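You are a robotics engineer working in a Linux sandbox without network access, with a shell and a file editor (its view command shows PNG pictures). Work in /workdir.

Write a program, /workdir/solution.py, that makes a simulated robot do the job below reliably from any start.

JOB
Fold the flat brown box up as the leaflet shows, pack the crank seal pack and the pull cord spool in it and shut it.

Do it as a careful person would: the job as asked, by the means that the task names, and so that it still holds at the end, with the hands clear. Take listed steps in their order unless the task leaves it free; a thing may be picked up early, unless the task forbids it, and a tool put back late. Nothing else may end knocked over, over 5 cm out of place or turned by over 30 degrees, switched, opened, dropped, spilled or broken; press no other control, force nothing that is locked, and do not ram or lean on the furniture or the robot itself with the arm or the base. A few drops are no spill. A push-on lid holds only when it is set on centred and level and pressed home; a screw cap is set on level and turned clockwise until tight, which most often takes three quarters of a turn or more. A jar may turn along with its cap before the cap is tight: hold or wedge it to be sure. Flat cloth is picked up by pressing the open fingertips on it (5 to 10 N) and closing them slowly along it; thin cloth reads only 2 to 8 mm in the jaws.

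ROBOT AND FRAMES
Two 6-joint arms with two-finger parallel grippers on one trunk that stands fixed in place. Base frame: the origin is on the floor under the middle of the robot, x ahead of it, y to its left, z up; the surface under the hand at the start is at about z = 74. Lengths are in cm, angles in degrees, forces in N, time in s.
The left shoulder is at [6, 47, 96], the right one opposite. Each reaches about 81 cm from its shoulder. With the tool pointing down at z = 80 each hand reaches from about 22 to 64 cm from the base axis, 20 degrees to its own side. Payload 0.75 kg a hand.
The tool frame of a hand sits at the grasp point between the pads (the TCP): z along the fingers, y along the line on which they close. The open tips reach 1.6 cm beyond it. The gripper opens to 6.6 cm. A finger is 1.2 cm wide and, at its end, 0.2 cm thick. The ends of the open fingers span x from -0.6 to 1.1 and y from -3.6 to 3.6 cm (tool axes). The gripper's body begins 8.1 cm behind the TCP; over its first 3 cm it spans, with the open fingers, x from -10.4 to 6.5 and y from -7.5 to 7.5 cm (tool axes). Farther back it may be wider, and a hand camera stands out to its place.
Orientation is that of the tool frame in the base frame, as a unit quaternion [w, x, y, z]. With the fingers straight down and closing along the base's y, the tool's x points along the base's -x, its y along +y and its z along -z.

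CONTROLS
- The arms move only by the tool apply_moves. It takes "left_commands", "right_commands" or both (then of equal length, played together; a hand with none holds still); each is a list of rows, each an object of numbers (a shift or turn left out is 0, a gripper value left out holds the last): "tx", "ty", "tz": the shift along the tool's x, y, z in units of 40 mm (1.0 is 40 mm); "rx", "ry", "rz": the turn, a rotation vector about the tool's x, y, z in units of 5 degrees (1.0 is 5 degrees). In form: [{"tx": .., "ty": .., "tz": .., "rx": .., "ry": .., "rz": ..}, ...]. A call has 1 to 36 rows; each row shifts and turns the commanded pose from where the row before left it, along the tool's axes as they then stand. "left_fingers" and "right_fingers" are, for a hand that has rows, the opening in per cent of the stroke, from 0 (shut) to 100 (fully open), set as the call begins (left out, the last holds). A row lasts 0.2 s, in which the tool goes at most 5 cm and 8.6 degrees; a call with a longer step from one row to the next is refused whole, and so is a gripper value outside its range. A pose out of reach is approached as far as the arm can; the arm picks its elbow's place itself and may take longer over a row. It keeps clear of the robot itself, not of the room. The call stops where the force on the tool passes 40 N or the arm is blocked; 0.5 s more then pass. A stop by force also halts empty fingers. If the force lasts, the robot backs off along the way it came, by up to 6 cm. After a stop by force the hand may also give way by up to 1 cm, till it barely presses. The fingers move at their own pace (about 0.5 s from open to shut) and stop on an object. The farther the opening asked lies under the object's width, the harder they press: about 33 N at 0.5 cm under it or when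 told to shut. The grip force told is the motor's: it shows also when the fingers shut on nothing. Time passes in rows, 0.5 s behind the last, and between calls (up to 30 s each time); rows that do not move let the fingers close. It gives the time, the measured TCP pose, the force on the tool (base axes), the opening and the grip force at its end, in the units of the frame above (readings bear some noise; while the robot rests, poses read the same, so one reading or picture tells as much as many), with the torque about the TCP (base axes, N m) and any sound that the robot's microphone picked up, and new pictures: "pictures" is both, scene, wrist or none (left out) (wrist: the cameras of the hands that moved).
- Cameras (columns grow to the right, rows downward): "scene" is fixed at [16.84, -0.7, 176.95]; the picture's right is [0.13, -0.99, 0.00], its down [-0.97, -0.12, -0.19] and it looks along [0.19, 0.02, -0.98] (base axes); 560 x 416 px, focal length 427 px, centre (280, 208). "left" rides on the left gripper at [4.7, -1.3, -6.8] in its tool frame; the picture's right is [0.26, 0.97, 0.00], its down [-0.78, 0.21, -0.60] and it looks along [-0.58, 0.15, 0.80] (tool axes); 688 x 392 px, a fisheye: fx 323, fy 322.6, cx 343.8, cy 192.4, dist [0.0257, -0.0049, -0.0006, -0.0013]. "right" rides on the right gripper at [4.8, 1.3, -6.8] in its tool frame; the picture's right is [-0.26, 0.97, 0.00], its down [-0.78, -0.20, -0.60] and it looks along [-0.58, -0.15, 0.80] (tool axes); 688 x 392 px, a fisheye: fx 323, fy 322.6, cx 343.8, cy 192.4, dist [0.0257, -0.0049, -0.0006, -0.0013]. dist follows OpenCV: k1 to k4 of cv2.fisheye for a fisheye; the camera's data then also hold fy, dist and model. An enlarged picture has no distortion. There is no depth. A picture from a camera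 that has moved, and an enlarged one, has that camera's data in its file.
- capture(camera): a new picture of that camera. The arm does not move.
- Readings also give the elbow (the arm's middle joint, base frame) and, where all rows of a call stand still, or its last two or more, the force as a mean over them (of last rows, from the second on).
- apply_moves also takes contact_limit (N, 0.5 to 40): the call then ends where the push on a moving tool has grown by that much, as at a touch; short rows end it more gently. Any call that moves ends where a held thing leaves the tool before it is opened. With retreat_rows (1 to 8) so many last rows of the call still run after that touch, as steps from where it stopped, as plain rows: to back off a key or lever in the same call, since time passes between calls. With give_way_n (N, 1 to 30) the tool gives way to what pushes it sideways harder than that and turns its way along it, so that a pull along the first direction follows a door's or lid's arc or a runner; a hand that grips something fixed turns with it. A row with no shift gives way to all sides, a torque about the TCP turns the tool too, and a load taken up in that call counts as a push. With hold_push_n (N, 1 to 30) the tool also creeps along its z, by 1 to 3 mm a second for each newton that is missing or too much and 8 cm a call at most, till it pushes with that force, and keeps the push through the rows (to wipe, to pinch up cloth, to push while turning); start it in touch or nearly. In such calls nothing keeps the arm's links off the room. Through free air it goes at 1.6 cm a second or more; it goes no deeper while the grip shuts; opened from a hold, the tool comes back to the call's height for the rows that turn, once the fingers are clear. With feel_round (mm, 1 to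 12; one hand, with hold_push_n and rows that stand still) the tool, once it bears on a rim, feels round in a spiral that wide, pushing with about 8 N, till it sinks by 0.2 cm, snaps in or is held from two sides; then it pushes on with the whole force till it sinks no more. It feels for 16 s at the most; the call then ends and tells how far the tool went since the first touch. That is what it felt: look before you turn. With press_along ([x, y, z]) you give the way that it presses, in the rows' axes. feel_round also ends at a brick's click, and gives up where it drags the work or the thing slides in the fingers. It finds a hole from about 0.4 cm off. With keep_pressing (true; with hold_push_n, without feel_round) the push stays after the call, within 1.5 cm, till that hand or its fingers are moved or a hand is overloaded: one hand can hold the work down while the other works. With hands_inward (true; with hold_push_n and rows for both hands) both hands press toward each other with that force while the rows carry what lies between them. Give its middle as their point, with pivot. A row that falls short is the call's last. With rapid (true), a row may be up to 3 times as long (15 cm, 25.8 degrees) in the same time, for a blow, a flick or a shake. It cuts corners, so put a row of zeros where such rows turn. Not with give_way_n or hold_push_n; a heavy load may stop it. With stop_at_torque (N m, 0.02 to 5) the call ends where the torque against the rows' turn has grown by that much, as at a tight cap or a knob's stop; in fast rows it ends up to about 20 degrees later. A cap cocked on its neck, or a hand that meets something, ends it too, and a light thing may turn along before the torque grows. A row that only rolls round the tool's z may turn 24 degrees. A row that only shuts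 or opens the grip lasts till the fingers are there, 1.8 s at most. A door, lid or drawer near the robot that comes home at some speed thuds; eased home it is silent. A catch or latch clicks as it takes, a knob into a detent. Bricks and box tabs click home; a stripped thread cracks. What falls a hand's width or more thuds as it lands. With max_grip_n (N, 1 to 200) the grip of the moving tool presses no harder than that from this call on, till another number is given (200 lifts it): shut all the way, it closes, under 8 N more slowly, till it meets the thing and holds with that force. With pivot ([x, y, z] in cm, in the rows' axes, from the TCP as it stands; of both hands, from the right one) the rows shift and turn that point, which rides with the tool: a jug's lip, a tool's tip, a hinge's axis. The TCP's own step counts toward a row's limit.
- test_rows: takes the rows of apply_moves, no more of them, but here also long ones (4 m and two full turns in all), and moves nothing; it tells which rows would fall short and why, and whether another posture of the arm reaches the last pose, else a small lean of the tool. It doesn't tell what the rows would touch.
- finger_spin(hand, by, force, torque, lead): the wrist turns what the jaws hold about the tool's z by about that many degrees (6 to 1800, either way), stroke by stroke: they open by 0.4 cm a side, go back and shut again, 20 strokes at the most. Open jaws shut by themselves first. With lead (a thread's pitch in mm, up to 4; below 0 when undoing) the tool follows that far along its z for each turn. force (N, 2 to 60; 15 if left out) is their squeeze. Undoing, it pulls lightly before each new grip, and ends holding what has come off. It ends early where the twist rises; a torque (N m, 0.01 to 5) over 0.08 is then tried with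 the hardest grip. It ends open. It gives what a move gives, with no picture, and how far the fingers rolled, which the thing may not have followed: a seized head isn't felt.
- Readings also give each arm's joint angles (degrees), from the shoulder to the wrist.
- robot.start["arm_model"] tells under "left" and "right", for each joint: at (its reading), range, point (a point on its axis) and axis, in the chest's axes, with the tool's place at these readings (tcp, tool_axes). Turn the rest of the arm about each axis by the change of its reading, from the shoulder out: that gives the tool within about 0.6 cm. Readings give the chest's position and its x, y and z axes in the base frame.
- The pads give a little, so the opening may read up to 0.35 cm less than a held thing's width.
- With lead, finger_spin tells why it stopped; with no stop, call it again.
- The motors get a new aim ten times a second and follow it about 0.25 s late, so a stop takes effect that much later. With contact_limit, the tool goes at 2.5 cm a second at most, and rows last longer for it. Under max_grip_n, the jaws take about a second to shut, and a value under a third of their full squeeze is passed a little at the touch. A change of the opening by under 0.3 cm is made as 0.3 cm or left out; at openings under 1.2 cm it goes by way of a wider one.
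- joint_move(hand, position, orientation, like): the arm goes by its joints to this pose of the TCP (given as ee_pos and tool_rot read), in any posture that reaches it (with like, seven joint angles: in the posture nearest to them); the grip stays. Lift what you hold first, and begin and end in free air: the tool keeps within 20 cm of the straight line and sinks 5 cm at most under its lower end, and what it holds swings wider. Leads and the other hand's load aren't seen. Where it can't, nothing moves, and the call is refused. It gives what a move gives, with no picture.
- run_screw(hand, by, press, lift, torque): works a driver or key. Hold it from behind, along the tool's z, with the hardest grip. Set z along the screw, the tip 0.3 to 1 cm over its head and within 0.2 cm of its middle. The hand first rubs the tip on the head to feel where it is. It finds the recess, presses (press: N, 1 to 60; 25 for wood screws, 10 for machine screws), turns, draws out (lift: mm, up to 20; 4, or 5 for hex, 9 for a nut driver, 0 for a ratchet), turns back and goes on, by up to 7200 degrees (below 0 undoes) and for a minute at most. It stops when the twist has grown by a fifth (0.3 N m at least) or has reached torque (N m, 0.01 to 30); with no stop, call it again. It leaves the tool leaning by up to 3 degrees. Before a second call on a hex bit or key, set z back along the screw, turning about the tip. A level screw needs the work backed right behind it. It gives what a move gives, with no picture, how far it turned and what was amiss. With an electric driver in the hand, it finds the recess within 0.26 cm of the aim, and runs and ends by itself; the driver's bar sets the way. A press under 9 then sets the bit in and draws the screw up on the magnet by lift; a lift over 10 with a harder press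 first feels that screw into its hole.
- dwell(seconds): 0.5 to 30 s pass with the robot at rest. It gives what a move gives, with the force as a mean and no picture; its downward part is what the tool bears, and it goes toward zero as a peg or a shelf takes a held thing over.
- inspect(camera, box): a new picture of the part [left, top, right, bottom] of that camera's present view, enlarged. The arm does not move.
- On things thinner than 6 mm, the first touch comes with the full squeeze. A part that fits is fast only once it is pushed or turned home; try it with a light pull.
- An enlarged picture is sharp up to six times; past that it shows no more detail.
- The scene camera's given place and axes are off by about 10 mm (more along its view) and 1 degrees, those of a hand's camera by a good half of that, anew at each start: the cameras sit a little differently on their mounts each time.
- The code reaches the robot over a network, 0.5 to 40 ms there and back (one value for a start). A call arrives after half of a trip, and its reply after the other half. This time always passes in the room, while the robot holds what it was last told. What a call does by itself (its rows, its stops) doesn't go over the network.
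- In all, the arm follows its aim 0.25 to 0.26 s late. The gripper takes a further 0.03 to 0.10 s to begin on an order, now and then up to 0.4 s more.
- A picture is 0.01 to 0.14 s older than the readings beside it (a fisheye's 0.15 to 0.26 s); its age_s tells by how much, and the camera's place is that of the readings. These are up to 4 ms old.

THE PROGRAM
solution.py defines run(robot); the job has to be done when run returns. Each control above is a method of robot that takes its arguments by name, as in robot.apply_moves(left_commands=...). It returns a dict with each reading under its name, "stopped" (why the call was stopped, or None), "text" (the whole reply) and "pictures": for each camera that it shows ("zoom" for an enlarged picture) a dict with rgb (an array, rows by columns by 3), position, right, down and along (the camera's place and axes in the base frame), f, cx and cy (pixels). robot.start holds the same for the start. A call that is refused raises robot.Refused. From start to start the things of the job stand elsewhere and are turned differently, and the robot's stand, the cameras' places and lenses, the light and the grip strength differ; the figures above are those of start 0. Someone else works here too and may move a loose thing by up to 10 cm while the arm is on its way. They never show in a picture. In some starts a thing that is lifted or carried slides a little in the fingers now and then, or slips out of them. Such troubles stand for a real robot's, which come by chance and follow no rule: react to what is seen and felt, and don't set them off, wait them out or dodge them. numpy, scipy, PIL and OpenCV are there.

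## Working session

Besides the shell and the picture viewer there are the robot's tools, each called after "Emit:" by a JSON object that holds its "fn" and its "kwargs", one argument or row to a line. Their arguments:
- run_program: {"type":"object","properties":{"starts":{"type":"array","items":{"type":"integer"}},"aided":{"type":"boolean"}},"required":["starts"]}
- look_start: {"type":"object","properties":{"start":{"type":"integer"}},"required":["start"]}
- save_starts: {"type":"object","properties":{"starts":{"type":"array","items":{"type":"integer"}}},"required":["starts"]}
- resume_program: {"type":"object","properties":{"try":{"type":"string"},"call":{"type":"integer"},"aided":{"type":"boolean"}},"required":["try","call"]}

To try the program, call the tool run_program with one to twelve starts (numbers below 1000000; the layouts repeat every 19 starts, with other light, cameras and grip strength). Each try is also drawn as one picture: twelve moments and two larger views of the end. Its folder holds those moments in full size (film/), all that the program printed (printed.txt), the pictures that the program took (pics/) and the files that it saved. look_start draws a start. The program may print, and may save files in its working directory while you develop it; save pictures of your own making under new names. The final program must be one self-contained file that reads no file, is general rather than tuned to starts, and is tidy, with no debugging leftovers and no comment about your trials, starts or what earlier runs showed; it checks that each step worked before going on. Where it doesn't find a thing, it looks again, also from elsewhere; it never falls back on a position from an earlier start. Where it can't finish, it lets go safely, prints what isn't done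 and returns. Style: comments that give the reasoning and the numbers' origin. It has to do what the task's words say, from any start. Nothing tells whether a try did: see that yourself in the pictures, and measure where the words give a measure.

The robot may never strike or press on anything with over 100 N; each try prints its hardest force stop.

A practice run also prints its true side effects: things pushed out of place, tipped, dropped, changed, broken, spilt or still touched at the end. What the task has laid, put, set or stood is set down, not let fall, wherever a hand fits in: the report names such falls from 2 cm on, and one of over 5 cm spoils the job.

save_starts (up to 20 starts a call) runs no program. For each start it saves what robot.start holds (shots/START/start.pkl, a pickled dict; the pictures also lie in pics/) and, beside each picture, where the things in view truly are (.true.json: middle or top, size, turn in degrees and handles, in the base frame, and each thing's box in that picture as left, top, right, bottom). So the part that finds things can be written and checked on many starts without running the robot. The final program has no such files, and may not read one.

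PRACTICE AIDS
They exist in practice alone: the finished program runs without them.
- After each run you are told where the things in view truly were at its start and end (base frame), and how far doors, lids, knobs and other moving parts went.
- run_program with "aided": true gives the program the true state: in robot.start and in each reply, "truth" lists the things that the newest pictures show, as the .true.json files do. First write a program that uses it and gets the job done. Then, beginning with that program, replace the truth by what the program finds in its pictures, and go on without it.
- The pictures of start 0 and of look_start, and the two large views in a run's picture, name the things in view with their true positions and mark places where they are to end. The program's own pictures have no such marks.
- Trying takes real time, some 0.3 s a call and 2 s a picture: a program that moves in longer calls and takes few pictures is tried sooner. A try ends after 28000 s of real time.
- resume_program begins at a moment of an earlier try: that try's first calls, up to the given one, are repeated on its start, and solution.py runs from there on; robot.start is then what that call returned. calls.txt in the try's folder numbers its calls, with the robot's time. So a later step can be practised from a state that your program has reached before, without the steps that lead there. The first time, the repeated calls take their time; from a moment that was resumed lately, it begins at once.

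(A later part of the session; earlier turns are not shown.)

```bash
cd /workdir; cat dev/ops0.py; cat src/dev.py
```

```text
import sys
sys.path.insert(0,'/workdir/src')
import dev
from f_rig import *
def low(al,op,sel):
    Rm=attitude(*al); P=finger_points(op,[0]); W=P@Rm.T; P=P[sel(P,W)]; W=P@Rm.T; return P[W[:,2]<W[:,2].min()+.03].mean(0)
def side(rig,s,ph,al,hh,ah,hp,v=0,N=14,top=137):
    o=low(al,6.6,lambda P,W:(s*W[:,0]>s*W[:,0].mean())&(np.abs(P[:,1])<3.4))
    H=lambda z,f=0: at(rig,(*hp,z),ah,F=(0,0,-f)); m=vec(s,1,1)
    P=lambda u,z,F=(0,0,0): at(rig,(s*u,v,z),al,o,F=m*F)
    def arc(a,N=0,T=0,r=5.77,h=0): return P(8.65+r*cosd(a)+h*sind(a),r*sind(a)+h-h*cosd(a),vec(-cosd(a),0,-sind(a))*N+vec(-sind(a),0,cosd(a))*T)
    go(rig,fingers={ph:6.6},**{ph:P(15.2,9)}); go(rig,fingers={hh:0},**{hh:H(9)})
    rig.move(2,**{ph:[P(15.2,1.5)],hh:[H(1.5)]},free=True)
    rig.move(.5,**{hh:[H(.3),H(.3,22)],ph:[P(15.2,-.1,(0,0,-4))]})
    rig.move(.35,**{ph:[P(14.4,-.1,(-3,0,-4)),arc(0,N,-3),arc(0,N),arc(8,N,1),arc(16,N,2),arc(24,N,2.5),arc(32,12,3),arc(40,10,3),arc(48,8,3),arc(56,6,3)]}); tr(rig,'up')
    rig.move(.6,**{ph:[P(10.5,4.7,(-4,0,-1))]+[arc(a,0,4.5,4.5,.15) for a in (90,105,120,top)]},wait=15); tr(rig,'top')
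    rig.move(.9,**{ph:[arc(a,0,2,4.5,.15) for a in (120,100)]+[P(11.5,4.7),P(11.5,9)]})
    rig.move(2,**{hh:[H(.5),H(9)]}); tr(rig,'off'); settruth(rig)
def drag(rig,place,pl=(0,19),pr=(0,-4)):
    al,ar=(0,-15,0),(0,15,0); S=lambda z,f=0: dict(left=[at(rig,(*pl,z),al,F=(0,0,-f))],right=[at(rig,(*pr,z),ar,F=(0,0,-f))])
    go(rig,fingers={'left':0,'right':0},**{h:p[0] for h,p in S(9).items()})
    rig.move(2,**S(1.5),free=True); rig.move(.5,**S(.3,7))
    a=rig.scene.place.copy(); d=vec(place)-a; st={'left':[],'right':[]}
    for t in np.linspace(0,1,5)[1:]:
        rig.scene.state[PLACE]=a+d*t
        for h,p in S(.3,7).items(): st[h].append((p[0][0],p[0][1]+3*np.r_[unit(d[:2]),0]))
    rig.move(.8,**st); rig.move(.8,**S(.5)); rig.move(2,**S(9)); settruth(rig); tr(rig,'dragged')
def ang(rig,name):
    if hasattr(builtins,'DRY'): return None
    for t in rig.reply['truth']:
        if t['name'][15:].replace('right ','+').replace('left ','-')==name: return t['now']
import builtins
def side(rig,s,ph,al,hh,ah,hp,a0,v=0,N=14,top=137):
    o=low(al,6.6,lambda P,W:(s*W[:,0]>s*W[:,0].mean())&(np.abs(P[:,1])<3.4))
    H=lambda z,f=0: at(rig,(*hp,z),ah,F=(0,0,-f)); m=vec(s,1,1); nm='+side' if s>0 else '-side'
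    P=lambda u,z,F=(0,0,0): at(rig,(s*u,v,z),al,o,F=m*F)
    def arc(a,N=0,T=0,r=5.77,h=0,dz=0): return P(8.65+r*cosd(a)+h*sind(a),r*sind(a)+h-h*cosd(a)-dz,vec(-cosd(a),0,-sind(a))*N+vec(-sind(a),0,cosd(a))*T)
    go(rig,fingers={ph:6.6},**{ph:P(15.2,9)}); go(rig,fingers={hh:0},**{hh:H(9)})
    rig.move(2,**{ph:[P(15.2,1.5)],hh:[H(1.5)]},free=True)
    rig.move(.5,**{hh:[H(.3),H(.3,22)]})
    for k in range(5):
        if a0>=30: break
        a1=20 if a0<3 else 45 if a0<14 else 70; h0=5.77*sind(a0); dz=min(h0+.1,1.8); dn=(0,0,-4 if h0<.3 else 0)
        n=lambda a: N*np.interp(a,(10,70),(1,.35))
        rig.move(.5,**{ph:[P(15.2,h0-dz,dn),P(8.8+5.77*cosd(a0),h0-dz,dn)]})
        rig.move(.35,**{ph:[arc(a0,n(a0),0,dz=dz)]+[arc(a,n(a),min(.2*(a-a0),4),dz=dz) for a in np.linspace(a0,a1,5)[1:]]},wait=8); tr(rig,('up',a1))
        rig.move(.8,**{ph:[arc(a1*.7,0,0,6.2,dz=dz),P(15.2,1.5)]}); tr(rig,'off'); settruth(rig)
        a0=ang(rig,nm) if ang(rig,nm) is not None else .55*a1
    z=min(5.77*sind(a0)-1.5,4)
    rig.move(.8,**{ph:[P(15.2,z),P(9+5.77*cosd(a0),z)]})
    rig.move(.5,**{ph:[arc(a,2,min(.15*(a-a0),4),dz=1.4,h=.15) for a in np.linspace(a0+8,90,4)]+[arc(a,0,4.5,4.4,.15) for a in (105,120,top)]},wait=18); tr(rig,'top')
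    rig.move(.9,**{ph:[arc(a,0,2,4.5,.15) for a in (120,100)]+[P(11.5,4.7),P(11.5,9)]})
    rig.move(2,**{hh:[H(.5),H(9)]}); tr(rig,'off'); settruth(rig)
def setang(rig):
    if hasattr(builtins,'DRY'): return
    for t in rig.reply['truth']:
        if 'now' in t:
            n=t['name'][15:]; s='+' if n.startswith('right') else '-' if n.startswith('left') else ''
            n=n.replace('right ','').replace('left ',''); n={'front wall':'front','wall top':'top','inner wall':'inner','back wall':'back','lid wing':'wing','lid flap':'flap'}.get(n,n)+s
            rig.scene.state[ANGLES.start+CREASES.index(n)]=t['now']
def ear(rig,s,t,hand,flip,lean=16,op=2.3,end=4.0):
    sm='+' if s>0 else '-'; A=rig.scene.angles; a=A['side'+sm]; p,Rs=fold(A)['side'+sm]
    tilt=(90-a)*.4*(s>0); Rm=attitude(-s*tilt,-t*lean,90*flip)
    def P(h,d,z=3.4): return at(rig,p+Rs@vec(s*(8.65+z),t*(7.32-d),h-op/2),Rm)   # h: B's pad inside the side, d: past the hinge
    go(rig,fingers={hand:op},**{hand:P(-1.9,-4,9)})
    rig.move(1.5,**{hand:[P(-1.9,-4)]},free=True)
    rig.move(.6,**{hand:[P(-.5,-4),P(1,-3.6),P(op-.35,-2.2),P(op-.35,end)]},wait=18); tr(rig,'in')
    rig.move(1,**{hand:[P(op-.35,-2.5),P(op-.35,-2.5,9)]}); tr(rig,'off')
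def hold(rig,hand,p,att,f=15):
    H=lambda z,f=0: at(rig,(*p,z),att,F=(0,0,-f))
    go(rig,fingers={hand:0},**{hand:H(10)}); rig.move(2,**{hand:[H(1.5)]},free=True); rig.move(.5,**{hand:[H(.3),H(.3,f)]}); rig.H=(hand,p,att); settruth(rig)
def letgo(rig):
    hand,p,att=rig.H; rig.move(2,**{hand:[at(rig,(*p,.5),att),at(rig,(*p,10),att)]}); settruth(rig); setang(rig)
def grip_pose(rig,A,panel,point,z,y,**ch):
    p,Rp=fold({**A,**ch})[panel]; return at(rig,p+Rp@vec(point),Rp@axes(z,y))
def ear(rig,s,t,hand,top=156):
    sm='+' if s>0 else '-'; A=rig.scene.angles; a=A['side'+sm]; nm=('front ear' if t<0 else 'back ear')+sm; e0=A[nm]; arm=rig.arms[hand]
    best=None
    for flip in (1,-1):
        P=lambda e,a,u=12.4,flip=flip: grip_pose(rig,A,nm,(s*u,t*11.2,0),(-s,0,0),(0,0,flip),**{nm:e,'side'+sm:a})
        q=[arm.motor_angles(P(e,86)[0]) for e in np.linspace(e0,top,8)]
        if any(x is None for x in q) or np.abs(np.diff(q,axis=0)).max()>60: continue
        c=np.abs(np.array(q)[:,5]).max()
        if best is None or c<best[0]: best=(c,P)
    P=best[1]; a1=a=max(a,84)
    go(rig,fingers={hand:2.6},**{hand:P(e0,a1,17.5)})
    rig.move(1.5,**{hand:[P(e0,(a+a1)/2,15),P(e0,a)]},free=True)
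    rig.move(1,**{hand:[P(e0,a)]},fingers={hand:0},wait=2)
    rig.move(.6,**{hand:[P(e,min(86,a+e/3)) for e in np.linspace(e0,top,12)[1:]]},wait=18); tr(rig,'in')
    rig.move(.6,**{hand:[P(e,84) for e in np.linspace(top,92,6)[1:]]})
    rig.move(1,**{hand:[P(92,84)]},fingers={hand:2.4},wait=1)
    rig.move(1.5,**{hand:[P(92,84,17.5)]}); tr(rig,'off')
def thing(rig,name):
    for t in rig.reply.get('truth',[]):
        if t['name']==name: return t
def carry(rig,a,b,roll,roll2=None,lean=8):
    W=lambda p,z,r: ((vec(p[0],p[1],74+z)-attitude(0,lean,r)@TIP,attitude(0,lean,r)),np.zeros(3))
    go(rig,right=W(a,9,roll),fingers={'right':6.6}); rig.move(1.5,right=[W(a,3,roll)],free=True); rig.move(.8,right=[W(a,.4,roll)])
    rig.move(1,right=[W(a,.4,roll)],fingers={'right':0},wait=2); log('GRIP',rig.arms['right'].opening)
    r2=roll if roll2 is None else roll2; z=b[2] if len(b)>2 else 0
    rig.move(2,right=[W(a,9.5,roll),W(b,9.5,r2),W(b,2+z,r2)]); rig.move(.5,right=[W(b,.35+z,r2)])
    rig.move(1,right=[W(b,.35+z,r2)],fingers={'right':6.6},wait=2); rig.move(2,right=[W(b,11,r2)])
def front_up(rig,lean=40,N=10):
    al=(0,lean,0); o=low(al,6.6,lambda P,W:(W[:,1]<W[:,1].mean())&(np.abs(P[:,1])<3.4)); r=12.12
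    P=lambda v,z,F=(0,0,0): at(rig,(0,v,z),al,o,F=F)
    def arc(a,N=0,T=0,r=r,dz=0): return P(-7.65-r*cosd(a)+dz*sind(lean-5),r*sind(a)-dz*cosd(lean-5),vec(0,cosd(a),-sind(a))*N+vec(0,sind(a),cosd(a))*T)
    go(rig,right=P(-21,9),fingers={'right':6.6}); rig.move(2,right=[P(-21,1.5)],free=True)
    rig.move(.5,right=[P(-20.7,-.1,(0,0,-4)),P(-19.8,-.1,(0,3,-4))])
    rig.move(.4,right=[arc(0,N,-2),arc(0,N),arc(7,N,2.5),arc(14,N,2.5),arc(20,N*.8,2.5)],wait=6); tr(rig,'lift')
    rig.move(.8,right=[arc(12,0,0,12.8),P(-21,.4)]); tr(rig,'off'); setang(rig); settruth(rig); a0=max(rig.scene.angles['front'],8)
    dz=min(2,r*sind(a0)*1.1)
    rig.move(.9,right=[arc(a0,0,0,dz=dz)]+[arc(a,2,2.5,dz=dz) for a in np.arange(a0+8,50,8)]+[arc(a,0,3,dz=dz,r=11.6) for a in (58,68,78)]+[P(-7.6,9.5,(0,3,0))],wait=18); tr(rig,'up')
    rig.move(1.5,right=[arc(a,0,0,dz=dz,r=11.6) for a in (78,60,45)]+[P(-19,6)]); tr(rig,'off'); setang(rig); settruth(rig)
def roll(rig):
    def I(psi,r): 
        t=min(psi,90); return vec(-7.65+.68*sind(t),5.97+.68*cosd(t))+r*vec(sind(psi),cosd(psi))+.15*vec(-cosd(psi),sind(psi))
    def P(p,tilt,op,F=(0,0,0)): return at(rig,(0,*p),(0,tilt,0),(.41,op/2,1.6),F=F)
    T=lambda psi,f: f*vec(0,cosd(psi),-sind(psi))
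    a0=rig.scene.angles['front']; W=lambda a,r=10.3: vec(-7.65-r*cosd(a)-.5,r*sind(a))
    rig.move(1.5,right=[P(W(a0-8,14)+(-1,0),35,6.6),P(W(a0-8),35,6.6)])
    rig.move(.7,right=[P(W(a),35,6.6) for a in np.linspace(a0,88,5)]+[P(I(p,4.3),35-p/18,6.6,T(p,6)) for p in (15,30,45,60,75,90)],wait=4); tr(rig,90)
    snap(rig,p=(0,-5,4),w=12)
    for psi,r,tilt in ((110,4.3,20),(128,4.3,8),(146,3.6,0),(162,3.1,-4),(180,3,-6)):
        i=I(psi,r); op=(i[0]+8.1)/cosd(tilt)
        rig.move(.5,right=[P(i,tilt,op,T(psi,3))],fingers={'right':op if psi<180 else 0},wait=3); tr(rig,psi)
    rig.take(rig.robot.dwell(seconds=3)); tr(rig,'held'); snap(rig,p=(0,-5,4),w=12)
    rig.move(.5,right=[P(i+(1,0),0,3)],fingers={'right':3},wait=2); tr(rig,'open')
    rig.move(1.5,right=[P(i+(1,7),0,3)]); tr(rig,'off')
def need(ok,what=''):
    if not ok and not hasattr(builtins,'DRY'): raise SystemExit('FAILED '+str(what))
def front_up(rig,N=9):
    r=12.12
    def tool(lean):
        al=(0,lean,0); o=low(al,6.6,lambda P,W:(W[:,1]<W[:,1].mean())&(np.abs(P[:,1])<3.4))
        return lambda v,z,F=(0,0,0): at(rig,(0,v,z),al,o,F=F)
    def arc(a,N=0,T=0,r=r,dz=0,lean=16): return tool(lean)(-7.65-r*cosd(a)-dz*sind(lean-5),r*sind(a)-dz*cosd(lean-5),vec(0,cosd(a),-sind(a))*N+vec(0,sind(a),cosd(a))*T)
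    P=tool(16)
    go(rig,right=P(-20.6,9),fingers={'right':6.6}); rig.move(2,right=[P(-20.6,1.5)],free=True)
    need(rig.move(.4,right=[P(-20.5,0,(0,0,-3)),P(-19.8,0,(0,2,-3))]))
    need(rig.move(.4,right=[arc(0,N,-2),arc(0,N),arc(7,N,2.5),arc(14,N,2.5),arc(22,N*.8,2.5)],wait=6)); tr(rig,'lift')
    rig.move(.8,right=[arc(12,0,0,12.8),P(-21,.6)]); tr(rig,'off'); setang(rig); settruth(rig); a0=rig.scene.angles['front']; need(a0>5,a0); a0=max(a0,8)
    h=r*sind(a0); P=tool(40)
    rig.move(.9,right=[P(-21,max(h-1.4,.5)),P(-19.2,max(h-1.4,.5))]+[arc(a,0,2.5,r=10.6,lean=40) for a in np.arange(a0+8,80,8)]+[P(-7.6,9.5,(0,3,0))],wait=18); tr(rig,'up')
    rig.move(1.5,right=[arc(a,0,0,r=10.6,lean=40) for a in (78,60,45)]+[P(-19,6)]); tr(rig,'off'); setang(rig); settruth(rig); need(rig.scene.angles['front']>35)
def front_up(rig,N=15):
    r=12.12
    def tool(lean):
        al=(0,lean,0); o=low(al,6.6,lambda P,W:(W[:,1]<W[:,1].mean())&(np.abs(P[:,1])<3.4))
        return lambda v,z,F=(0,0,0): at(rig,(0,v,z),al,o,F=F)
    def arc(a,N=0,T=0,r=r,dz=0,lean=14): return tool(lean)(-7.65-r*cosd(a),r*sind(a)-dz,vec(0,cosd(a),-sind(a))*N+vec(0,sind(a),cosd(a))*T)
    P=tool(14)
    go(rig,right=P(-20.6,9),fingers={'right':6.6}); rig.move(2,right=[P(-20.6,1.5)],free=True)
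    need(rig.move(.4,right=[P(-20.5,0,(0,0,-3)),P(-19.9,0,(0,0,-3))]))
    need(rig.move(.4,right=[arc(0,N,-2)],wait=1)); tr(rig,'press')
    need(rig.move(.25,right=[arc(0,N,0),arc(2,N,1),arc(4,N,2)],wait=1)); tr(rig,'lift0')
    need(rig.move(.4,right=[arc(7,N,2.5),arc(14,N*.9,2.5),arc(22,N*.8,2.5)],wait=6)); tr(rig,'lift')
    rig.move(.8,right=[arc(12,0,0,12.8),P(-21,.6)]); tr(rig,'off'); setang(rig); settruth(rig); a0=rig.scene.angles['front']; need(a0>5,a0); a0=max(a0,8)
    h=r*sind(a0); P=tool(40)
    rig.move(.9,right=[P(-21,max(h-1.4,.5)),P(-19.2,max(h-1.4,.5))]+[arc(a,0,2.5,r=10.6,lean=40) for a in np.arange(a0+8,80,8)]+[P(-7.6,9.5,(0,3,0))],wait=18); tr(rig,'up')
    rig.move(1.5,right=[arc(a,0,0,r=10.6,lean=40) for a in (78,60,45)]+[P(-19,6)]); tr(rig,'off'); setang(rig); settruth(rig); need(rig.scene.angles['front']>35)
def front_push(rig):
    al=(0,40,0); o=low(al,6.6,lambda P,W:(W[:,1]<W[:,1].mean())&(np.abs(P[:,1])<3.4))
    P=lambda v,z,F=(0,0,0): at(rig,(0,v,z),al,o,F=F)
    arc=lambda a,r,T=2.5: P(-7.65-r*cosd(a),r*sind(a),vec(0,sind(a),cosd(a))*T)
    rig.move(1.5,right=[P(-21,2.5)],free=True)
    need(rig.move(.5,right=[P(-20.8,.55),P(-18.8,.55)])); tr(rig,'under')
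    need(rig.move(.8,right=[arc(8,10.6),arc(16,10),arc(30,9.5)])); tr(rig,30)
    need(rig.move(.9,right=[arc(a,9.5) for a in (45,60,75,90,97)],wait=15)); tr(rig,'up')
    rig.move(1.5,right=[arc(a,9.5,0) for a in (78,60,45)]+[P(-19,6)]); tr(rig,'off'); setang(rig); settruth(rig); need(rig.scene.angles['front']>35)
def overfold(rig,s,ph,al,hh,ah,hp,top=152,v=0):
    o=low(al,6.6,lambda P,W:(s*W[:,0]>s*W[:,0].mean())&(np.abs(P[:,1])<3.4))
    H=lambda z,f=0: at(rig,(*hp,z),ah,F=(0,0,-f)); m=vec(s,1,1)
    P=lambda u,z,F=(0,0,0): at(rig,(s*u,v,z),al,o,F=m*F)
    def arc(a,T=0,r=4.5,h=.15): return P(8.65+r*cosd(a)+h*sind(a),r*sind(a)+h-h*cosd(a),vec(-sind(a),0,cosd(a))*T)
    go(rig,fingers={ph:6.6},**{ph:P(11.5,9)}); go(rig,fingers={hh:0},**{hh:H(9)})
    rig.move(2,**{ph:[P(11.5,4.5)],hh:[H(1.5)]},free=True)
    rig.move(.5,**{hh:[H(.3),H(.3,15)]})
    rig.move(.6,**{ph:[arc(a,T) for a,T in ((80,0),(100,2),(120,4),(135,6),(145,9),(top,10))]},wait=4); tr(rig,'top')
    rig.take(rig.robot.dwell(seconds=3)); tr(rig,'held')
    rig.move(.9,**{ph:[arc(a,2) for a in (135,120,100)]+[P(11.5,4.7),P(11.5,9)]})
    rig.move(2,**{hh:[H(.5),H(9)]}); tr(rig,'off'); settruth(rig); setang(rig)
def front_pry(rig,N=13,r=6.2,a1=50):
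    al=(0,14,0); o=low(al,6.6,lambda P,W:(W[:,1]<W[:,1].mean())&(np.abs(P[:,1])<3.4))
    P=lambda v,z,F=(0,0,0): at(rig,(0,v,z),al,o,F=F)
    arc=lambda a,N,T: P(-19.77+r-r*cosd(a),r*sind(a),vec(0,cosd(a),-sind(a))*N+vec(0,sind(a),cosd(a))*T)
    go(rig,right=P(-20.8,9),fingers={'right':6.6}); rig.move(2,right=[P(-20.8,1.5)],free=True)
    need(rig.move(.4,right=[P(-20.5,0,(0,0,-3)),P(-19.9,0,(0,0,-3))]))
    need(rig.move(.4,right=[arc(0,N,-2)]+[arc(a,N*np.interp(a,(20,70),(1,.5)),min(a*.15,3)) for a in np.linspace(0,a1,6)],wait=8)); tr(rig,'lift')
    rig.move(.8,right=[P(-21,3)]); tr(rig,'off'); settruth(rig); setang(rig); need(rig.scene.angles['top']>3)
def roll(rig,up=.1):
    def I(psi,r): 
        t=psi/2; return vec(-7.65+.68*sind(t),5.97+.68*cosd(t))+r*vec(sind(psi),cosd(psi))+.15*vec(-cosd(psi),sind(psi))+vec(0,up)
    def P(p,tilt,op,F=(0,0,0)): return at(rig,(0,*p),(0,tilt,0),(.41,op/2,1.6),F=F)
    T=lambda psi,f: f*vec(0,cosd(psi),-sind(psi))
    a0=rig.scene.angles['front']; W=lambda a,r=10.3: vec(-7.65-r*cosd(a)-.5,r*sind(a))
    rig.move(1.5,right=[P(W(a0-8,14)+(-1,0),35,6.6),P(W(a0-8),35,6.6)])
    rig.move(.7,right=[P(W(a),35,6.6) for a in np.linspace(a0,88,5)]+[P(I(p,4.6),35-p/18,6.6,T(p,4)) for p in (15,30,45,60,75,90)],wait=2); tr(rig,90)
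    for psi,r,tilt in ((110,4.6,20),(128,4.6,8),(146,4.6,0),(162,4.4,-4),(180,4.2,-2)):
        i=I(psi,r); op=(i[0]+8.1)/cosd(tilt)
        rig.move(.5,right=[P(i,tilt,op,T(psi,3))],fingers={'right':op if psi<180 else 0},wait=1); tr(rig,psi)
    for k in range(2):
        rig.take(rig.robot.dwell(seconds=2)); tr(rig,('held',rig.arms['right'].opening,rig.reply.get('sound')))
    snap(rig,p=(0,-5,4),w=12)
    rig.move(.5,right=[P(i+(1,0),0,3)],fingers={'right':3},wait=2); tr(rig,'open')
    rig.move(1.5,right=[P(i+(1,7),0,3)]); tr(rig,'off')
def slide(rig,hand,s,place,lean,flip=1,v=0):
    nm='side+' if s>0 else 'side-'; A=rig.scene.angles
    P=lambda u: grip_pose(rig,A,nm,(s*u,v,0),(-s*cosd(lean),sind(lean),0),(0,0,flip))
    go(rig,fingers={hand:3},**{hand:P(19)}); rig.move(1.5,**{hand:[P(13.6)]},free=True); rig.move(1,**{hand:[P(13.6)]},fingers={hand:0},wait=2)
    rig.scene.state[PLACE]=place; rig.move(1,3,**{hand:[P(13.6)]},wait=1); rig.move(1,**{hand:[P(13.6)]},fingers={hand:3},wait=2)
    rig.move(2,**{hand:[P(20)]}); settruth(rig); tr(rig,'slid')
def ear(rig,s,t,hand,top=156):
    sm='+' if s>0 else '-'; A=rig.scene.angles; a=A['side'+sm]; nm=('front ear' if t<0 else 'back ear')+sm; e0=max(A[nm],2); arm=rig.arms[hand]
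    best=None
    for flip in (1,-1):
        P=lambda e,a,u=12.4,flip=flip: grip_pose(rig,A,nm,(s*u,t*11.2,0),(-s,0,0),(0,0,flip),**{nm:e,'side'+sm:a})
        q=[arm.motor_angles(P(e,87)[0]) for e in np.linspace(e0,top,8)]
        if any(x is None for x in q) or np.abs(np.diff(q,axis=0)).max()>60: continue
        c=np.abs(np.array(q)[:,5]).max()
        if best is None or c<best[0]: best=(c,P)
    P=best[1]
    go(rig,fingers={hand:5.4},**{hand:P(e0,a,17.5)})
    rig.move(1.5,**{hand:[P(e0,a)]},free=True)
    rig.move(1,**{hand:[P(e0,a)]},fingers={hand:0},wait=2)
    rig.move(.6,**{hand:[P(e,87) for e in np.linspace(e0,top,12)[1:]]},wait=18); tr(rig,'in')
    rig.move(.6,**{hand:[P(e,87) for e in np.linspace(top,88,6)[1:]]})
    rig.move(1,**{hand:[P(88,87)]},fingers={hand:2.4},wait=1)
    rig.move(1.5,**{hand:[P(88,87,17.5)]}); tr(rig,'off')
def pry(rig,hand,t,edge,r,N=11,a1=50,lean=14):
    al=(0,-t*lean,0); o=low(al,6.6,lambda P,W:(t*W[:,1]>t*W[:,1].mean())&(np.abs(P[:,1])<3.4)); m=vec(1,-t,1)
    P=lambda v,z,F=(0,0,0): at(rig,(0,t*(edge-v),z),al,o,F=m*F)
    arc=lambda a,N,T: P(r-r*cosd(a),r*sind(a),vec(0,cosd(a),-sind(a))*N+vec(0,sind(a),cosd(a))*T)
    go(rig,fingers={hand:6.6},**{hand:P(-1,9)}); rig.move(2,**{hand:[P(-.4,1.2)]},free=True)
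    need(rig.move(.4,**{hand:[P(-.4,0,(0,0,-2))]})); need(rig.move(.4,**{hand:[arc(0,N,-2)]}))
    need(rig.move(.4,**{hand:[arc(0,N,0),arc(10,N,1.5),arc(15,N,2)]})); tr(rig,'lift0')
    need(rig.move(.4,**{hand:[arc(a,N*np.interp(a,(30,70),(1,.5)),2) for a in np.linspace(15,a1,5)[1:]]},wait=8)); tr(rig,'lift')
    rig.move(.8,**{hand:[P(-1.2,3)]}); tr(rig,'off'); settruth(rig); setang(rig)
def pry(rig,hand,t,edge,r,N=14,strokes=((19,14),(50,8)),lean=14):
    al=(0,-t*lean,0); o=low(al,6.6,lambda P,W:(t*W[:,1]>t*W[:,1].mean())&(np.abs(P[:,1])<3.4)); m=vec(1,-t,1)
    P=lambda v,z,F=(0,0,0): at(rig,(0,t*(edge-v),z),al,o,F=m*F)
    arc=lambda a,N,T: P(r-r*cosd(a),r*sind(a),vec(0,cosd(a),-sind(a))*N+vec(0,sind(a),cosd(a))*T)
    go(rig,fingers={hand:6.6},**{hand:P(-1,9)}); rig.move(2,**{hand:[P(-.4,1.2)]},free=True)
    for a1,wait in strokes:
        need(rig.move(.4,**{hand:[P(-.4,0,(0,0,-2))]})); need(rig.move(.4,**{hand:[arc(0,N,-3)]})); tr(rig,'press')
        need(rig.move(.4,**{hand:[arc(a,N*np.interp(a,(30,70),(1,.5)),min(a*.15,2)) for a in np.linspace(0,a1,5)]},wait=wait)); tr(rig,'lift')
        rig.move(.5,**{hand:[arc(a1*.6,N*.6,0),arc(a1*.3,0,0),P(-.6,r*sind(a1*.3))]}); tr(rig,'off'); settruth(rig); setang(rig)
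def pry(rig,hand,t,edge,r,N=12,strokes=((50,8),),lean=14,dn=7,done=lambda A:True):
    al=(0,-t*lean,0); o=low(al,6.6,lambda P,W:(t*W[:,1]>t*W[:,1].mean())&(np.abs(P[:,1])<3.4)); m=vec(1,-t,1)
    P=lambda v,z,F=(0,0,0): at(rig,(0,t*(edge-v),z),al,o,F=m*F)
    arc=lambda a,N,T: P(r-r*cosd(a),r*sind(a),vec(0,cosd(a),-sind(a))*N+vec(0,sind(a),cosd(a))*T)
    go(rig,fingers={hand:6.6},**{hand:P(-1,9)}); rig.move(2,**{hand:[P(-.4,1.2)]},free=True)
    for a1,wait in strokes:
        need(rig.move(.4,**{hand:[P(-.4,0,(0,0,-2))]})); need(rig.move(.4,**{hand:[arc(0,N,-dn)]})); tr(rig,'press')
        need(rig.move(.4,**{hand:[arc(a,N*np.interp(a,(30,70),(1,.5)),min(a*.15,2)) for a in np.linspace(0,a1,5)]},wait=wait)); tr(rig,'lift')
        rig.move(.5,**{hand:[arc(a1*.6,N*.6,0),arc(a1*.3,0,0),P(-.6,r*sind(a1*.3))]}); tr(rig,'off'); settruth(rig); setang(rig)
        if done(rig.scene.angles): break
def back_push(rig):
    al=(0,-35,0); o=low(al,6.6,lambda P,W:(W[:,1]>W[:,1].mean())&(np.abs(P[:,1])<3.4))
    P=lambda v,z,F=(0,0,0): at(rig,(0,v,z),al,o,F=F)
    arc=lambda a,r,T=1: P(7.65+r*cosd(a),r*sind(a),vec(0,-sind(a),cosd(a))*T)
    rig.move(1.5,left=[P(34,2.5)],free=True)
    need(rig.move(.5,left=[P(33.6,.55),P(31.8,.55)])); tr(rig,'under')
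    need(rig.move(1,left=[arc(5,23.5),arc(12,22.5),arc(30,21.8)])); tr(rig,30)
    need(rig.move(1.5,left=[arc(a,21.5) for a in (45,60,75,88,100)],wait=15)); tr(rig,'up')
    rig.move(2,left=[arc(a,21.5,0) for a in (80,60,45)]+[arc(42,27,0)]); tr(rig,'off'); setang(rig); settruth(rig)
import numpy as np,pickle,json,builtins,cv2,os
np.set_printoptions(precision=2,suppress=True,linewidth=220)
def log(*a):
    with open('log.txt','a') as f: print(*a,file=f)
builtins.log=log
def trace(rig,paths):
    from f_rig import compose,invert,box_pose,TIP
    r=rig.reply; ex=[l[:260] for l in r['text'].split('\n') if not l.startswith(('left_','right_','time_s','chest','left joints','right joints','stops so'))and l.strip()]
    s='#%d t%.1f'%(rig.robot._n if isinstance(rig.robot._n,int) else 0,r['time_s'])
    for h in paths:
        a=rig.arms[h]; B=invert(box_pose(rig.scene.place)); p,R=compose(B,a.true_pose(a.goal)); g=p+R@TIP
        s+=f' {h[0].upper()}{g} e{rig.tip(h)-g} F{np.round(B[1]@a.force).astype(int)} o{a.opening:.1f}'
    log(s,*ex)
    with open('dyn.jsonl','a') as f:
        for h,a in rig.arms.items():
            print(json.dumps(dict(n=rig.robot._n,t=r['time_s'],h=h,moved=h in paths,aim=list(a.ik(a.command,a.q) if a.ik(a.command,a.q) is not None else a.aim),goal=list(a.goal),q=list(a.q),F=list(a.force),T=r[h+'_wrist_torque'],stopped=r['stopped'])),file=f)
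builtins.trace=trace
def overlay(scene,v,name=None):
    from f_rig import stacked,EDGE_PANEL,EDGE_POINT,nudge,silhouette
    pose=nudge(v.box_pose(scene.state),v.slack); sh,tu=stacked(scene.angles)
    P=sh[EDGE_PANEL]+np.einsum('nij,nj->ni',tu[EDGE_PANEL],EDGE_POINT); im=(255*(v.picture.rgb/255).clip(0,1)**.75).astype('u1')
    for x in v.picture.project(P,pose):
        if np.abs(x).max()<2000: cv2.circle(im,tuple(np.int32(np.round(x))),0,(255,0,0),-1)
    for x in silhouette(v.picture,pose,scene.angles,2)[2]: cv2.circle(im,tuple(np.int32(np.round(x))),0,(0,255,0),-1)
    if name: os.makedirs('ov',exist_ok=True); cv2.imwrite('ov/'+name+'.png',im[...,::-1])
    return im
builtins.overlay=overlay
def truth(rig,label=''):
    T={t['name'][15:] if t['name'].startswith('flat') else t['name']:t for t in rig.truth} if getattr(rig,'truth',None) else {}
    b=T.get('',None)
    log('TRUTH',label,(b['centre'],b['yaw'],b['tilt']) if b else None,{k.replace('right ','+').replace('left ','-'):t['now'] for k,t in T.items() if 'now' in t and abs(t['now'])>.5})
def snap(rig,label='',p=None,w=22):
    from f_rig import box_pose
    c=rig.scenecam; p=np.array(p if p is not None else (0,0,3),float); p=box_pose(rig.scene.place)[0]+box_pose(rig.scene.place)[1]@p
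    d=p-c['position']; z=d@c['along']; x,y=c['cx']+c['f']*(d@c['right'])/z, c['cy']+c['f']*(d@c['down'])/z
    w=min(w*c['f']/z,279); x=np.clip(x,w,560-w); y=np.clip(y,w*.74,416-w*.74)
    r=rig.robot.inspect(camera='scene',box=[int(x-w),int(y-w*.74),int(x+w),int(y+w*.74)]); rig.truth=r.get('truth'); truth(rig,label); return r
builtins.snap=snap; builtins.truth=truth
def save(rig,name):
    rb=rig.robot; rig.robot=None; rp=rig.reply; rig.reply={k:v for k,v in rp.items() if k!='pictures'}
    pickle.dump(rig,open(name+'.pkl','wb')); rig.robot=rb; rig.reply=rp; log('SAVED',name,'at call',rb._n)
builtins.save=save
def load(robot,path):
    rig=pickle.load(open('/workdir/runs/'+path+'.pkl','rb')); rig.robot=robot; rig.reply=robot.start; rig.scene.adopt(rig.scene.state)
    from f_rig import JOINT_BIAS
    for a in rig.arms.values():
        if not hasattr(a,'push'): a.push,a.pushed=np.zeros(3),a.goal.copy()
        if not hasattr(a,'bias'): a.bias,a.bias_count=JOINT_BIAS.copy(),np.ones(6)
    return rig
builtins.load=load
def tr(rig,label=''):
    rig.truth=rig.reply.get('truth'); truth(rig,label)
builtins.tr=tr
def at(rig,tip,att,off=None,F=(0,0,0)):
    from f_rig import attitude,TIP,vec,rot_z
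    R=attitude(*att) if len(np.shape(att))==1 else att
    return rig.to_world((vec(tip)-R@(TIP if off is None else vec(off)),R)),rot_z(rig.scene.place[2])@vec(F)
builtins.at=at
def report(rig,hand,pose,op,angles=None,other=None):
    from f_rig import arm_balls,plate_gap,card_gaps,box_pose,ball_gap,TABLE
    a=rig.arms[hand]; q=a.motor_angles(pose)
    if q is None: return 'NO IK %s'%(a.ik(pose),),None
    b=arm_balls(a,q,op); B=box_pose(rig.scene.place); g=card_gaps((b[:,:3]-B[0])@B[1],angles or rig.scene.angles); body=b[:,3]>0
    gb={k:(v-b[:,3])[body].min() for k,v in g.items()}; gf={k:v[~body].min() for k,v in g.items()}
    k=min(gb,key=gb.get)
    s='q%s plate %.1f table %.1f body %s %.1f blades %s'%(np.round(q).astype(int),plate_gap(b),(b[body,2]-b[body,3]).min()-TABLE,k,gb[k],{k:round(float(v),2) for k,v in gf.items() if v<.5})
    if other is not None: s+=' other %.1f'%ball_gap(b,other)
    return s,b
builtins.report=report
def settruth(rig):
    from f_rig import PLACE
    b=[t for t in rig.reply['truth'] if t['name']=='flat brown box']
    if b: rig.scene.state[PLACE]=[*b[0]['centre'][:2],b[0]['yaw']]
builtins.settruth=settruth
def go(rig,fingers=None,**st):
    P={}
    for h,s in st.items():
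        a=rig.arms[h]; q=a.motor_angles(s[0]); assert q is not None,(h,a.ik(s[0])); P[h]=a.sweep(a.goal,q)
    return rig.play(P,fingers=fingers,free=True)
builtins.go=go
def look(rig,*cams,name=None,shift=1,turn=2):
    rig.scene.unsettle(shift,turn); vs=rig.views(*cams); ok=rig.scene.update(vs); sc=rig.scene
    log('LOOK',ok,sc.place,{k:(round(float(v),1),round(float(sc.doubt(k)),1)) for k,v in sc.angles.items() if abs(v)>1},sum(sc.fitting.values()),sum(sc.due.values()))
    if name:
        for v in vs: overlay(sc,v,name+v.camera)
builtins.look=look
```

```bash
cd /workdir; cat src/a_math.py src/b_arm.py src/c_cam.py
```

```text
import time

import cv2
import numpy as np
from scipy.ndimage import map_coordinates
from scipy.spatial.distance import cdist
from scipy.spatial.transform import Rotation


class Trouble(Exception):
    """A step cannot be done; the message says which."""


# ---------------------------------------------------------------- geometry

def vec(*a):
    return np.array(a if len(a) > 1 else a[0], float)


def norm(v):
    return float(np.linalg.norm(v))


def unit(v):
    return vec(v) / norm(v)


def sind(a):
    return np.sin(np.radians(a))


def cosd(a):
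    return np.cos(np.radians(a))


def atan2d(y, x):
    return np.degrees(np.arctan2(y, x))


def rot(v):
    """Matrix of a rotation vector given in degrees."""
    return Rotation.from_rotvec(np.radians(v)).as_matrix()


def rotvec(R):
    return np.degrees(Rotation.from_matrix(R).as_rotvec())


def rot_x(a):
    c, s = cosd(a), sind(a)
    return np.array([[1, 0, 0], [0, c, -s], [0, s, c]])


def rot_y(a):
    c, s = cosd(a), sind(a)
    return np.array([[c, 0, s], [0, 1, 0], [-s, 0, c]])


def rot_z(a):
    c, s = cosd(a), sind(a)
    return np.array([[c, -s, 0], [s, c, 0], [0, 0, 1]])


def axes(z, y):
    """Tool orientation with the fingers along z, closing as nearly along y as that allows."""
    z = unit(z)
    y = unit(vec(y) - z * (vec(y) @ z))
    return np.c_[np.cross(y, z), y, z]


def nudge(pose, x):
    """A pose (place, axes) shifted by x[:3] and turned about its own origin by x[3:]."""
    return pose[0] + x[:3], rot(x[3:6]) @ pose[1]


def compose(a, b):
    return a[0] + a[1] @ b[0], a[1] @ b[1]


def invert(a):
    return -a[1].T @ a[0], a[1].T


def jacobian(f, x, step=1e-3):
    r = f(x)
    return r, np.array([(f(x + step * e) - r) / step for e in np.eye(len(x))]).T


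HANDS = ("left", "right")
TABLE = 74.0
DOWN = np.diag([-1.0, 1.0, -1.0])
from a_math import *  #dev


# ---------------------------------------------------------------- the arms

# Links as robot.start["arm_model"] gives them with all joints at zero (cm).
UPPER_ARM, FOREARM, HAND = vec(5.955, 0, 30), 30.0, 19.97
JOINT_LOW, JOINT_HIGH = vec(-175, -104, 2, -175, -105, -175), vec(175, 70, 178, 175, 126, 175)
# A joint stops short of its aim by its friction, and sags by a bias that differs from day to
# day (degrees, at 7 N m on the shoulder; both grow with that load, see Arm.expected_lag).
JOINT_FRICTION, JOINT_BIAS = vec(0.13, 1.06, 0.37, 0.13, 0.24, 0.2), vec(0.06, 0.3, 0, -0.27, 0.08, 0.2)
# N m per degree, from pressing on the table.
JOINT_STIFFNESS = vec(2.5, 4.8, 3.3, 1.5, 3.0, 1.0)
# Middle of the shut fingers' end, in the tool frame.
TIP = vec(0.41, 0, 1.6)


class Arm:
    """One arm: kinematics, the errors of its readings, and the lag of its soft joints.

    "Motor" angles are those that the robot reads and aims at; "true" ones differ from
    them by offsets that are measured with the hand's camera (see Scene.calibrate).
    """

    def __init__(self, name, start):
        self.name = name
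        self.side = 1 if name == "left" else -1
        self.shoulder = vec(start["chest position"]) + vec(start["arm_model"][name]["point"][1])
        # The left arm counts its three roll joints the other way round.
        self.signs = vec(-1, 1, 1, -1, 1, -1) if name == "left" else np.ones(6)
        self.errors = np.zeros(len(ERROR_SPREAD))
        self.bias, self.bias_count = JOINT_BIAS.copy(), np.ones(6)
        self.read(start)
        self.resync()

    def chain(self, q):
        """Elbow, wrist centre and tool axes at joint angles q."""
        waist = rot_z(q[0])
        fore = waist @ rot_y(q[1] + q[2])
        elbow = self.shoulder + waist @ rot_y(q[1]) @ UPPER_ARM
        return elbow, elbow + fore[:, 2] * FOREARM, fore @ rot_z(q[3]) @ rot_y(q[4]) @ rot_z(q[5])

    def fk(self, q):
        _, wrist, R = self.chain(q)
        return wrist + R[:, 2] * HAND, R

    def ik(self, pose, near=None):
        """Joint angles (elbow up, wrist bent forward) for a TCP pose; None if too far."""
        p, R = pose
        w = p - R[:, 2] * HAND - self.shoulder
        reach, upper = np.hypot(w[0], w[1]), norm(UPPER_ARM)
        kink = atan2d(UPPER_ARM[0], UPPER_ARM[2])
        c = (w @ w - upper ** 2 - FOREARM ** 2) / (2 * upper * FOREARM)
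        if abs(c) > 1:
            return None
        bend = np.degrees(np.arccos(c))
        waist, elbow = atan2d(w[1], w[0]), bend + kink
        shoulder = atan2d(reach, w[2]) - atan2d(FOREARM * sind(bend), upper + FOREARM * c) - kink
        M = (rot_z(waist) @ rot_y(shoulder + elbow)).T @ R
        q = vec(waist, shoulder, elbow, atan2d(M[1, 2], M[0, 2]),
                np.degrees(np.arccos(np.clip(M[2, 2], -1, 1))), atan2d(M[2, 1], -M[2, 0]))
        if near is not None:
            q[3::2] += 360 * np.round((near[3::2] - q[3::2]) / 360)
        return q

    def load(self, q):
        """Rough gravity torque on the shoulder, N m (three lumped links of under 1 kg)."""
        elbow, wrist, R = self.chain(q)
        out = vec(cosd(q[0]), sind(q[0]), 0)
        moment = 0.95 * elbow + 1.35 * wrist + 7.2 * R[:, 2] - 2.3 * self.shoulder
        return max(0.098 * moment @ out, 2.5)

    def offsets(self, q, errors=None):
        e = self.errors if errors is None else errors
        return e[:6] + vec(0, e[12] * (self.load(q) - 8), 0, 0, 0, 0)

    def true_pose(self, q=None, errors=None):
        q = self.q if q is None else q
        return self.fk(q + self.offsets(q, errors))

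    def mount(self, errors=None):
        """The camera's pose in the tool frame."""
        e = self.errors if errors is None else errors
        s = self.side
        nominal = axes((-0.5767, 0.1529 * s, 0.8025), (-0.7758, 0.2053 * s, -0.5966))
        return nudge((vec(4.75, -1.26 * s, -6.76), nominal), e[6:12])

    def camera_pose(self, q=None, errors=None):
        return compose(self.true_pose(q, errors), self.mount(errors))

    def motor_angles(self, pose, near=None):
        """Motor angles that put the TCP truly at the pose; None where the joints can't."""
        q = self.ik(pose, near)
        if q is None:
            return None
        q = q - self.offsets(q)
        # Keep off the joint limits, the stretched elbow and the straight wrist.
        if np.any(q < JOINT_LOW + 3) or np.any(q > JOINT_HIGH - 3) or q[2] < 22 or q[4] < 8:
            return None
        return q

    def read(self, reply):
        n = self.name
        w, x, y, z = reply[n + "_tool_rot"]
        self.read_pose = vec(reply[n + "_ee_pos"]), Rotation.from_quat([x, y, z, w]).as_matrix()
        self.q = vec(reply[n + "_joint angles"])[[0, 1, 3, 4, 5, 6]] * self.signs
        # The pose is read more finely than the angles (0.1 mm against 0.1 degree).
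        fine = self.ik(self.read_pose, self.q)
        if fine is not None and np.abs(fine - self.q).max() < 1:
            self.q = (self.q + fine) / 2
        self.force = vec(reply[n + "_contact_force"])
        self.opening = reply[n + "_opening"]

    def resync(self):
        """The robot's commanded pose has become the measured one (start, or after a stop)."""
        self.command, self.goal, self.aim = self.read_pose, self.q.copy(), self.q.copy()
        self.heading, self.push, self.pushed = np.zeros(6), np.zeros(3), self.q.copy()

    def expected_lag(self, q):
        """Where the joints come to rest against their aim, in free air."""
        extra = vec(0, self.load(q) - 7, 0, 0, 0, 0)
        return self.bias + 0.155 * extra - self.heading * (JOINT_FRICTION + 0.08 * extra)

    def learn_lag(self, moved):
        """After a move through free air, update the bias of the joints that moved clearly."""
        clear = (np.abs(moved) > 1.5) & (np.abs(self.heading) == 1)
        self.bias_count = np.minimum(self.bias_count + clear, 6)
        self.bias += clear * (self.q - self.aim - self.expected_lag(self.q)) / self.bias_count

    def yielding(self, q, force):
        """How far beyond q the joints have to be aimed for the fingertips to push with this force."""
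        def tips(x):
            p, R = self.fk(x)
            return p + R @ TIP
        return force @ jacobian(tips, q)[1] * np.degrees(0.01) / JOINT_STIFFNESS

    def rows(self, path):
        """apply_moves rows for a list of (motor angles, push), aimed ahead by the joints' lag."""
        out = []
        p, R = self.command
        for q, push in path:
            pushed = q + self.yielding(q, push) if push.any() else q
            self.heading = np.clip(self.heading + (pushed - self.pushed) / 0.1, -1, 1)
            self.goal, self.push, self.pushed, self.aim = q, push, pushed, pushed - self.expected_lag(q)
            p1, R1 = self.fk(self.aim)
            shift, turn = R.T @ (p1 - p), rotvec(R.T @ R1)
            # A row may go 5 cm and 8.6 degrees; the rest is made up in the next one.
            k = min(1, 4.9 / max(norm(shift), 1e-9), 8.4 / max(norm(turn), 1e-9))
            shift, turn = k * shift, k * turn
            values = np.r_[shift / 4, turn / 5]
            out.append({key: float(v) for key, v in zip(("tx", "ty", "tz", "rx", "ry", "rz"), values)})
            p, R = p + R @ shift, R @ rot(turn)
        self.command = p, R
        return out

    def straight(self, q, pose, speed, turn=7.0):
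        """Motor angles, one a row, from q to a true pose; the fingertips go in a straight line."""
        p0, R0 = self.true_pose(q)
        t0, t1 = p0 + R0 @ TIP, pose[0] + pose[1] @ TIP
        d = rotvec(R0.T @ pose[1])
        n = max(1, int(np.ceil(max(norm(t1 - t0) / speed, norm(d) / turn) - 1e-3)))
        path = []
        for i in range(1, n + 1):
            R = R0 @ rot(d * i / n)
            q = self.motor_angles((t0 + (t1 - t0) * i / n - R @ TIP, R), q)
            if q is None:
                raise Trouble(f"the {self.name} hand cannot reach {np.round(pose[0], 1)} {self.ik(pose)}")
            path.append(q)
        return path

    def sweep(self, q0, q1, speed=4.0, turn=7.5):
        """Motor angles, one a row, that go evenly in every joint from q0 to q1."""
        poses = [self.fk(q0 + (q1 - q0) * t) for t in np.linspace(0, 1, 7)]
        pace = max(max(norm(a[0] - b[0]) / speed, norm(rotvec(a[1].T @ b[1])) / turn)
                   for a, b in zip(poses, poses[1:]))
        n = max(1, int(np.ceil(6 * pace)))
        return [(q0 + (q1 - q0) * i / n, np.zeros(3)) for i in range(1, n + 1)]


# Expected size of an arm's errors: six joint offsets (degrees; the task gives 2 to 6 for the
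# tool), the camera's shift (cm) and turn on its mount, and the shoulder's sag per N m.
ERROR_SPREAD = vec(1.5, 1.5, 1.5, 4, 3, 4, 0.5, 0.5, 0.6, 0.4, 0.4, 0.4, 0.1)
from b_arm import *  #dev


# ---------------------------------------------------------------- pictures

class Picture:
    """A picture with its lens model and the colour measure that tells card from the table."""

    def __init__(self, data):
        self.pose = vec(data["position"]), axes(data["along"], data["down"])
        self.f = vec(data["f"], data.get("fy", data["f"]))
        self.c = vec(data["cx"], data["cy"]) - 0.5
        self.fisheye = data["dist"] if data.get("model") == "fisheye" else None
        self.rgb = cv2.GaussianBlur(np.asarray(data["rgb"], np.float32), (0, 0), 0.7)
        self.light = self.rgb.sum(2)
        self.red_blue = self.rgb[..., 0] - self.rgb[..., 2]
        # About +0.2 on brown card, -0.2 on the blue table, near 0 on grey, white and black.
        self.warmth = self.red_blue / (self.light + 30)

    def project(self, points, pose=None):
        p, R = pose or self.pose
        d = (points - p) @ R
        if self.fisheye is None:
            return self.c + self.f * d[..., :2] / np.maximum(d[..., 2:], 1e-3)
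        r = np.maximum(np.hypot(d[..., 0], d[..., 1]), 1e-9)
        t = np.minimum(np.arctan2(r, d[..., 2]), 1.6)
        return self.c + self.f * d[..., :2] * (t * self.stretch(t) / r)[..., None]

    def stretch(self, t):
        k, t2 = self.fisheye, t * t
        return 1 + t2 * (k[0] + t2 * (k[1] + t2 * (k[2] + t2 * k[3])))

    def on_plane(self, pixels, z, pose=None):
        """Where the rays through these pixels meet the level plane at height z."""
        p, R = pose or self.pose
        m = (np.asarray(pixels, float) - self.c) / self.f
        if self.fisheye is not None:
            r = np.maximum(np.linalg.norm(m, axis=-1, keepdims=True), 1e-9)
            t = r
            for _ in range(6):
                t = r / self.stretch(t)
            m = m * np.tan(np.minimum(t, 1.5)) / r
        d = np.concatenate([m, np.ones_like(m[..., :1])], -1) @ R.T
        return p + d * ((z - p[2]) / np.minimum(d[..., 2:], -1e-3))

    @staticmethod
    def sample(image, pixels, outside=np.nan):
        return map_coordinates(image, [pixels[..., 1], pixels[..., 0]], order=1, cval=outside)

    def across(self, points, along, outward, pose):
        """Pixels of edge points, and the edges' unit normals in the picture."""
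        x = self.project(points, pose)
        t = self.project(points + 0.05 * along, pose) - x
        n = np.c_[t[:, 1], -t[:, 0]] / (np.linalg.norm(t, axis=1)[:, None] + 1e-9)
        side = ((self.project(points + 0.05 * outward, pose) - x) * n).sum(1)
        return x, n * np.where(side < 0, -1, 1)[:, None]

    def find_steps(self, x, n, reach, score, value):
        """Search along the normals for the best-scoring step; place it by the fall of `value`.

        score(inside, before, after, outside) gets sample positions 2.5 and 1 px to either side.
        Returns which points have a step, and its pixels.
        """
        s = np.arange(-reach - 2.5, reach + 2.51, 0.5)
        line = x[:, None] + s[None, :, None] * n[:, None]
        g = np.nan_to_num(score(line))
        s = s[5:-5]
        best = (g * np.exp(-0.5 * (s / reach) ** 2)).argmax(1)
        v = np.nan_to_num(self.sample(value, line))
        window = np.abs(np.arange(len(s))[None] - best[:, None]) <= 4
        fall = (np.maximum(v[:, 4:-6] - v[:, 6:-4], 0) * window) ** 2
        shift = (fall * s).sum(1) / (fall.sum(1) + 1e-9)
        return g[np.arange(len(x)), best] > 0, x + shift[:, None] * n

    def card_edges(self, x, n, reach):
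        """Steps from card (inside) to table (outside)."""
        def score(line):
            w = self.sample(self.warmth, line)
            fall = w[:, 3:-7] - w[:, 7:-3]
            return fall * (fall > 0.06) * (w[:, :-10] > 0.1) * (w[:, 10:] < -0.03)
        return self.find_steps(x, n, reach, score, self.red_blue)

    def dark_edges(self, x, n, reach):
        """Steps from a black finger (inside) to anything lighter."""
        def score(line):
            v = np.log(self.sample(self.light, line) + 20)
            rise = v[:, 8:-2] - v[:, 2:-8]
            return rise * (rise > 0.3)
        return self.find_steps(x, n, reach, score, -self.light)


def robust_step(residuals, J, scale):
    """Normal equations of pixel residuals, with those far beyond `scale` played down.

    Neighbouring edge points err alike, so three of them count as one.
    """
    w = 1 / (scale ** 2 + residuals ** 2) / 3
    return J.T @ (J * w[:, None]), J.T @ (w * residuals)


def finger_edges(opening):
    """Points on the three straight edges by which the hand's camera sees each fingertip.

    Measured on the fingers: the end runs from x = -0.08 to 0.9 at z = 1.6; going back, the
    pad's far edge leaves it with slopes 0.353 (x) and 0.096 (y), the back's near edge with
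    0.208 and 0.41.
    """
    edges = [((-0.08, 0, 1.6), (-0.353, 0.096, -1), (-1, 0, 0), np.linspace(0.3, 5, 12)),
             ((-0.08, 0, 1.6), (1, 0, 0), (0, 0, 1), np.linspace(0.2, 0.8, 5)),
             ((0.896, 0.256, 1.6), (0.208, 0.41, -1), (1, 1, 0), np.linspace(0.3, 3.2, 10))]
    rows = np.array([[(vec(a) + vec(0, opening / 2, 0) + t * vec(d)) * (1, s, 1),
                      unit(d) * (1, s, 1), vec(out) * (1, s, 1)]
                     for s in (1, -1) for a, d, out, ts in edges for t in ts])
    return rows[:, 0], rows[:, 1], rows[:, 2]


def fit_mount(picture, arm):
    """The camera's error on its mount, from the open fingers in its picture.

    Returns the six errors and their information matrix, or None if the fingers don't stand out.
    """
    points, along, outward = finger_edges(arm.opening)
    nominal = arm.mount(np.zeros(len(ERROR_SPREAD)))
    prior = np.diag(1 / ERROR_SPREAD[6:12] ** 2)
    seeds = [arm.errors[6:12]] + [np.r_[s * e, 0, 0, 0] for e in np.diag([0.6, 0.6, 1.0]) for s in (1, -1)]
    for x in seeds:
        for reach in (30, 30, 15, 8, 4, 3):
            pixels, n = picture.across(points, along, outward, nudge(nominal, x))
            good, seen = picture.dark_edges(pixels, n, reach)
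            for _ in range(3):
                r, J = jacobian(lambda e: ((picture.project(points, nudge(nominal, e)) - seen) * n).sum(1)[good], x)
                H, g = robust_step(r, J, max(0.4, reach / 5))
                x = x - np.linalg.solve(H + prior, g + prior @ x)
        if (np.abs(r) < 1).sum() >= 0.8 * len(points):
            return x, H
    return None
```

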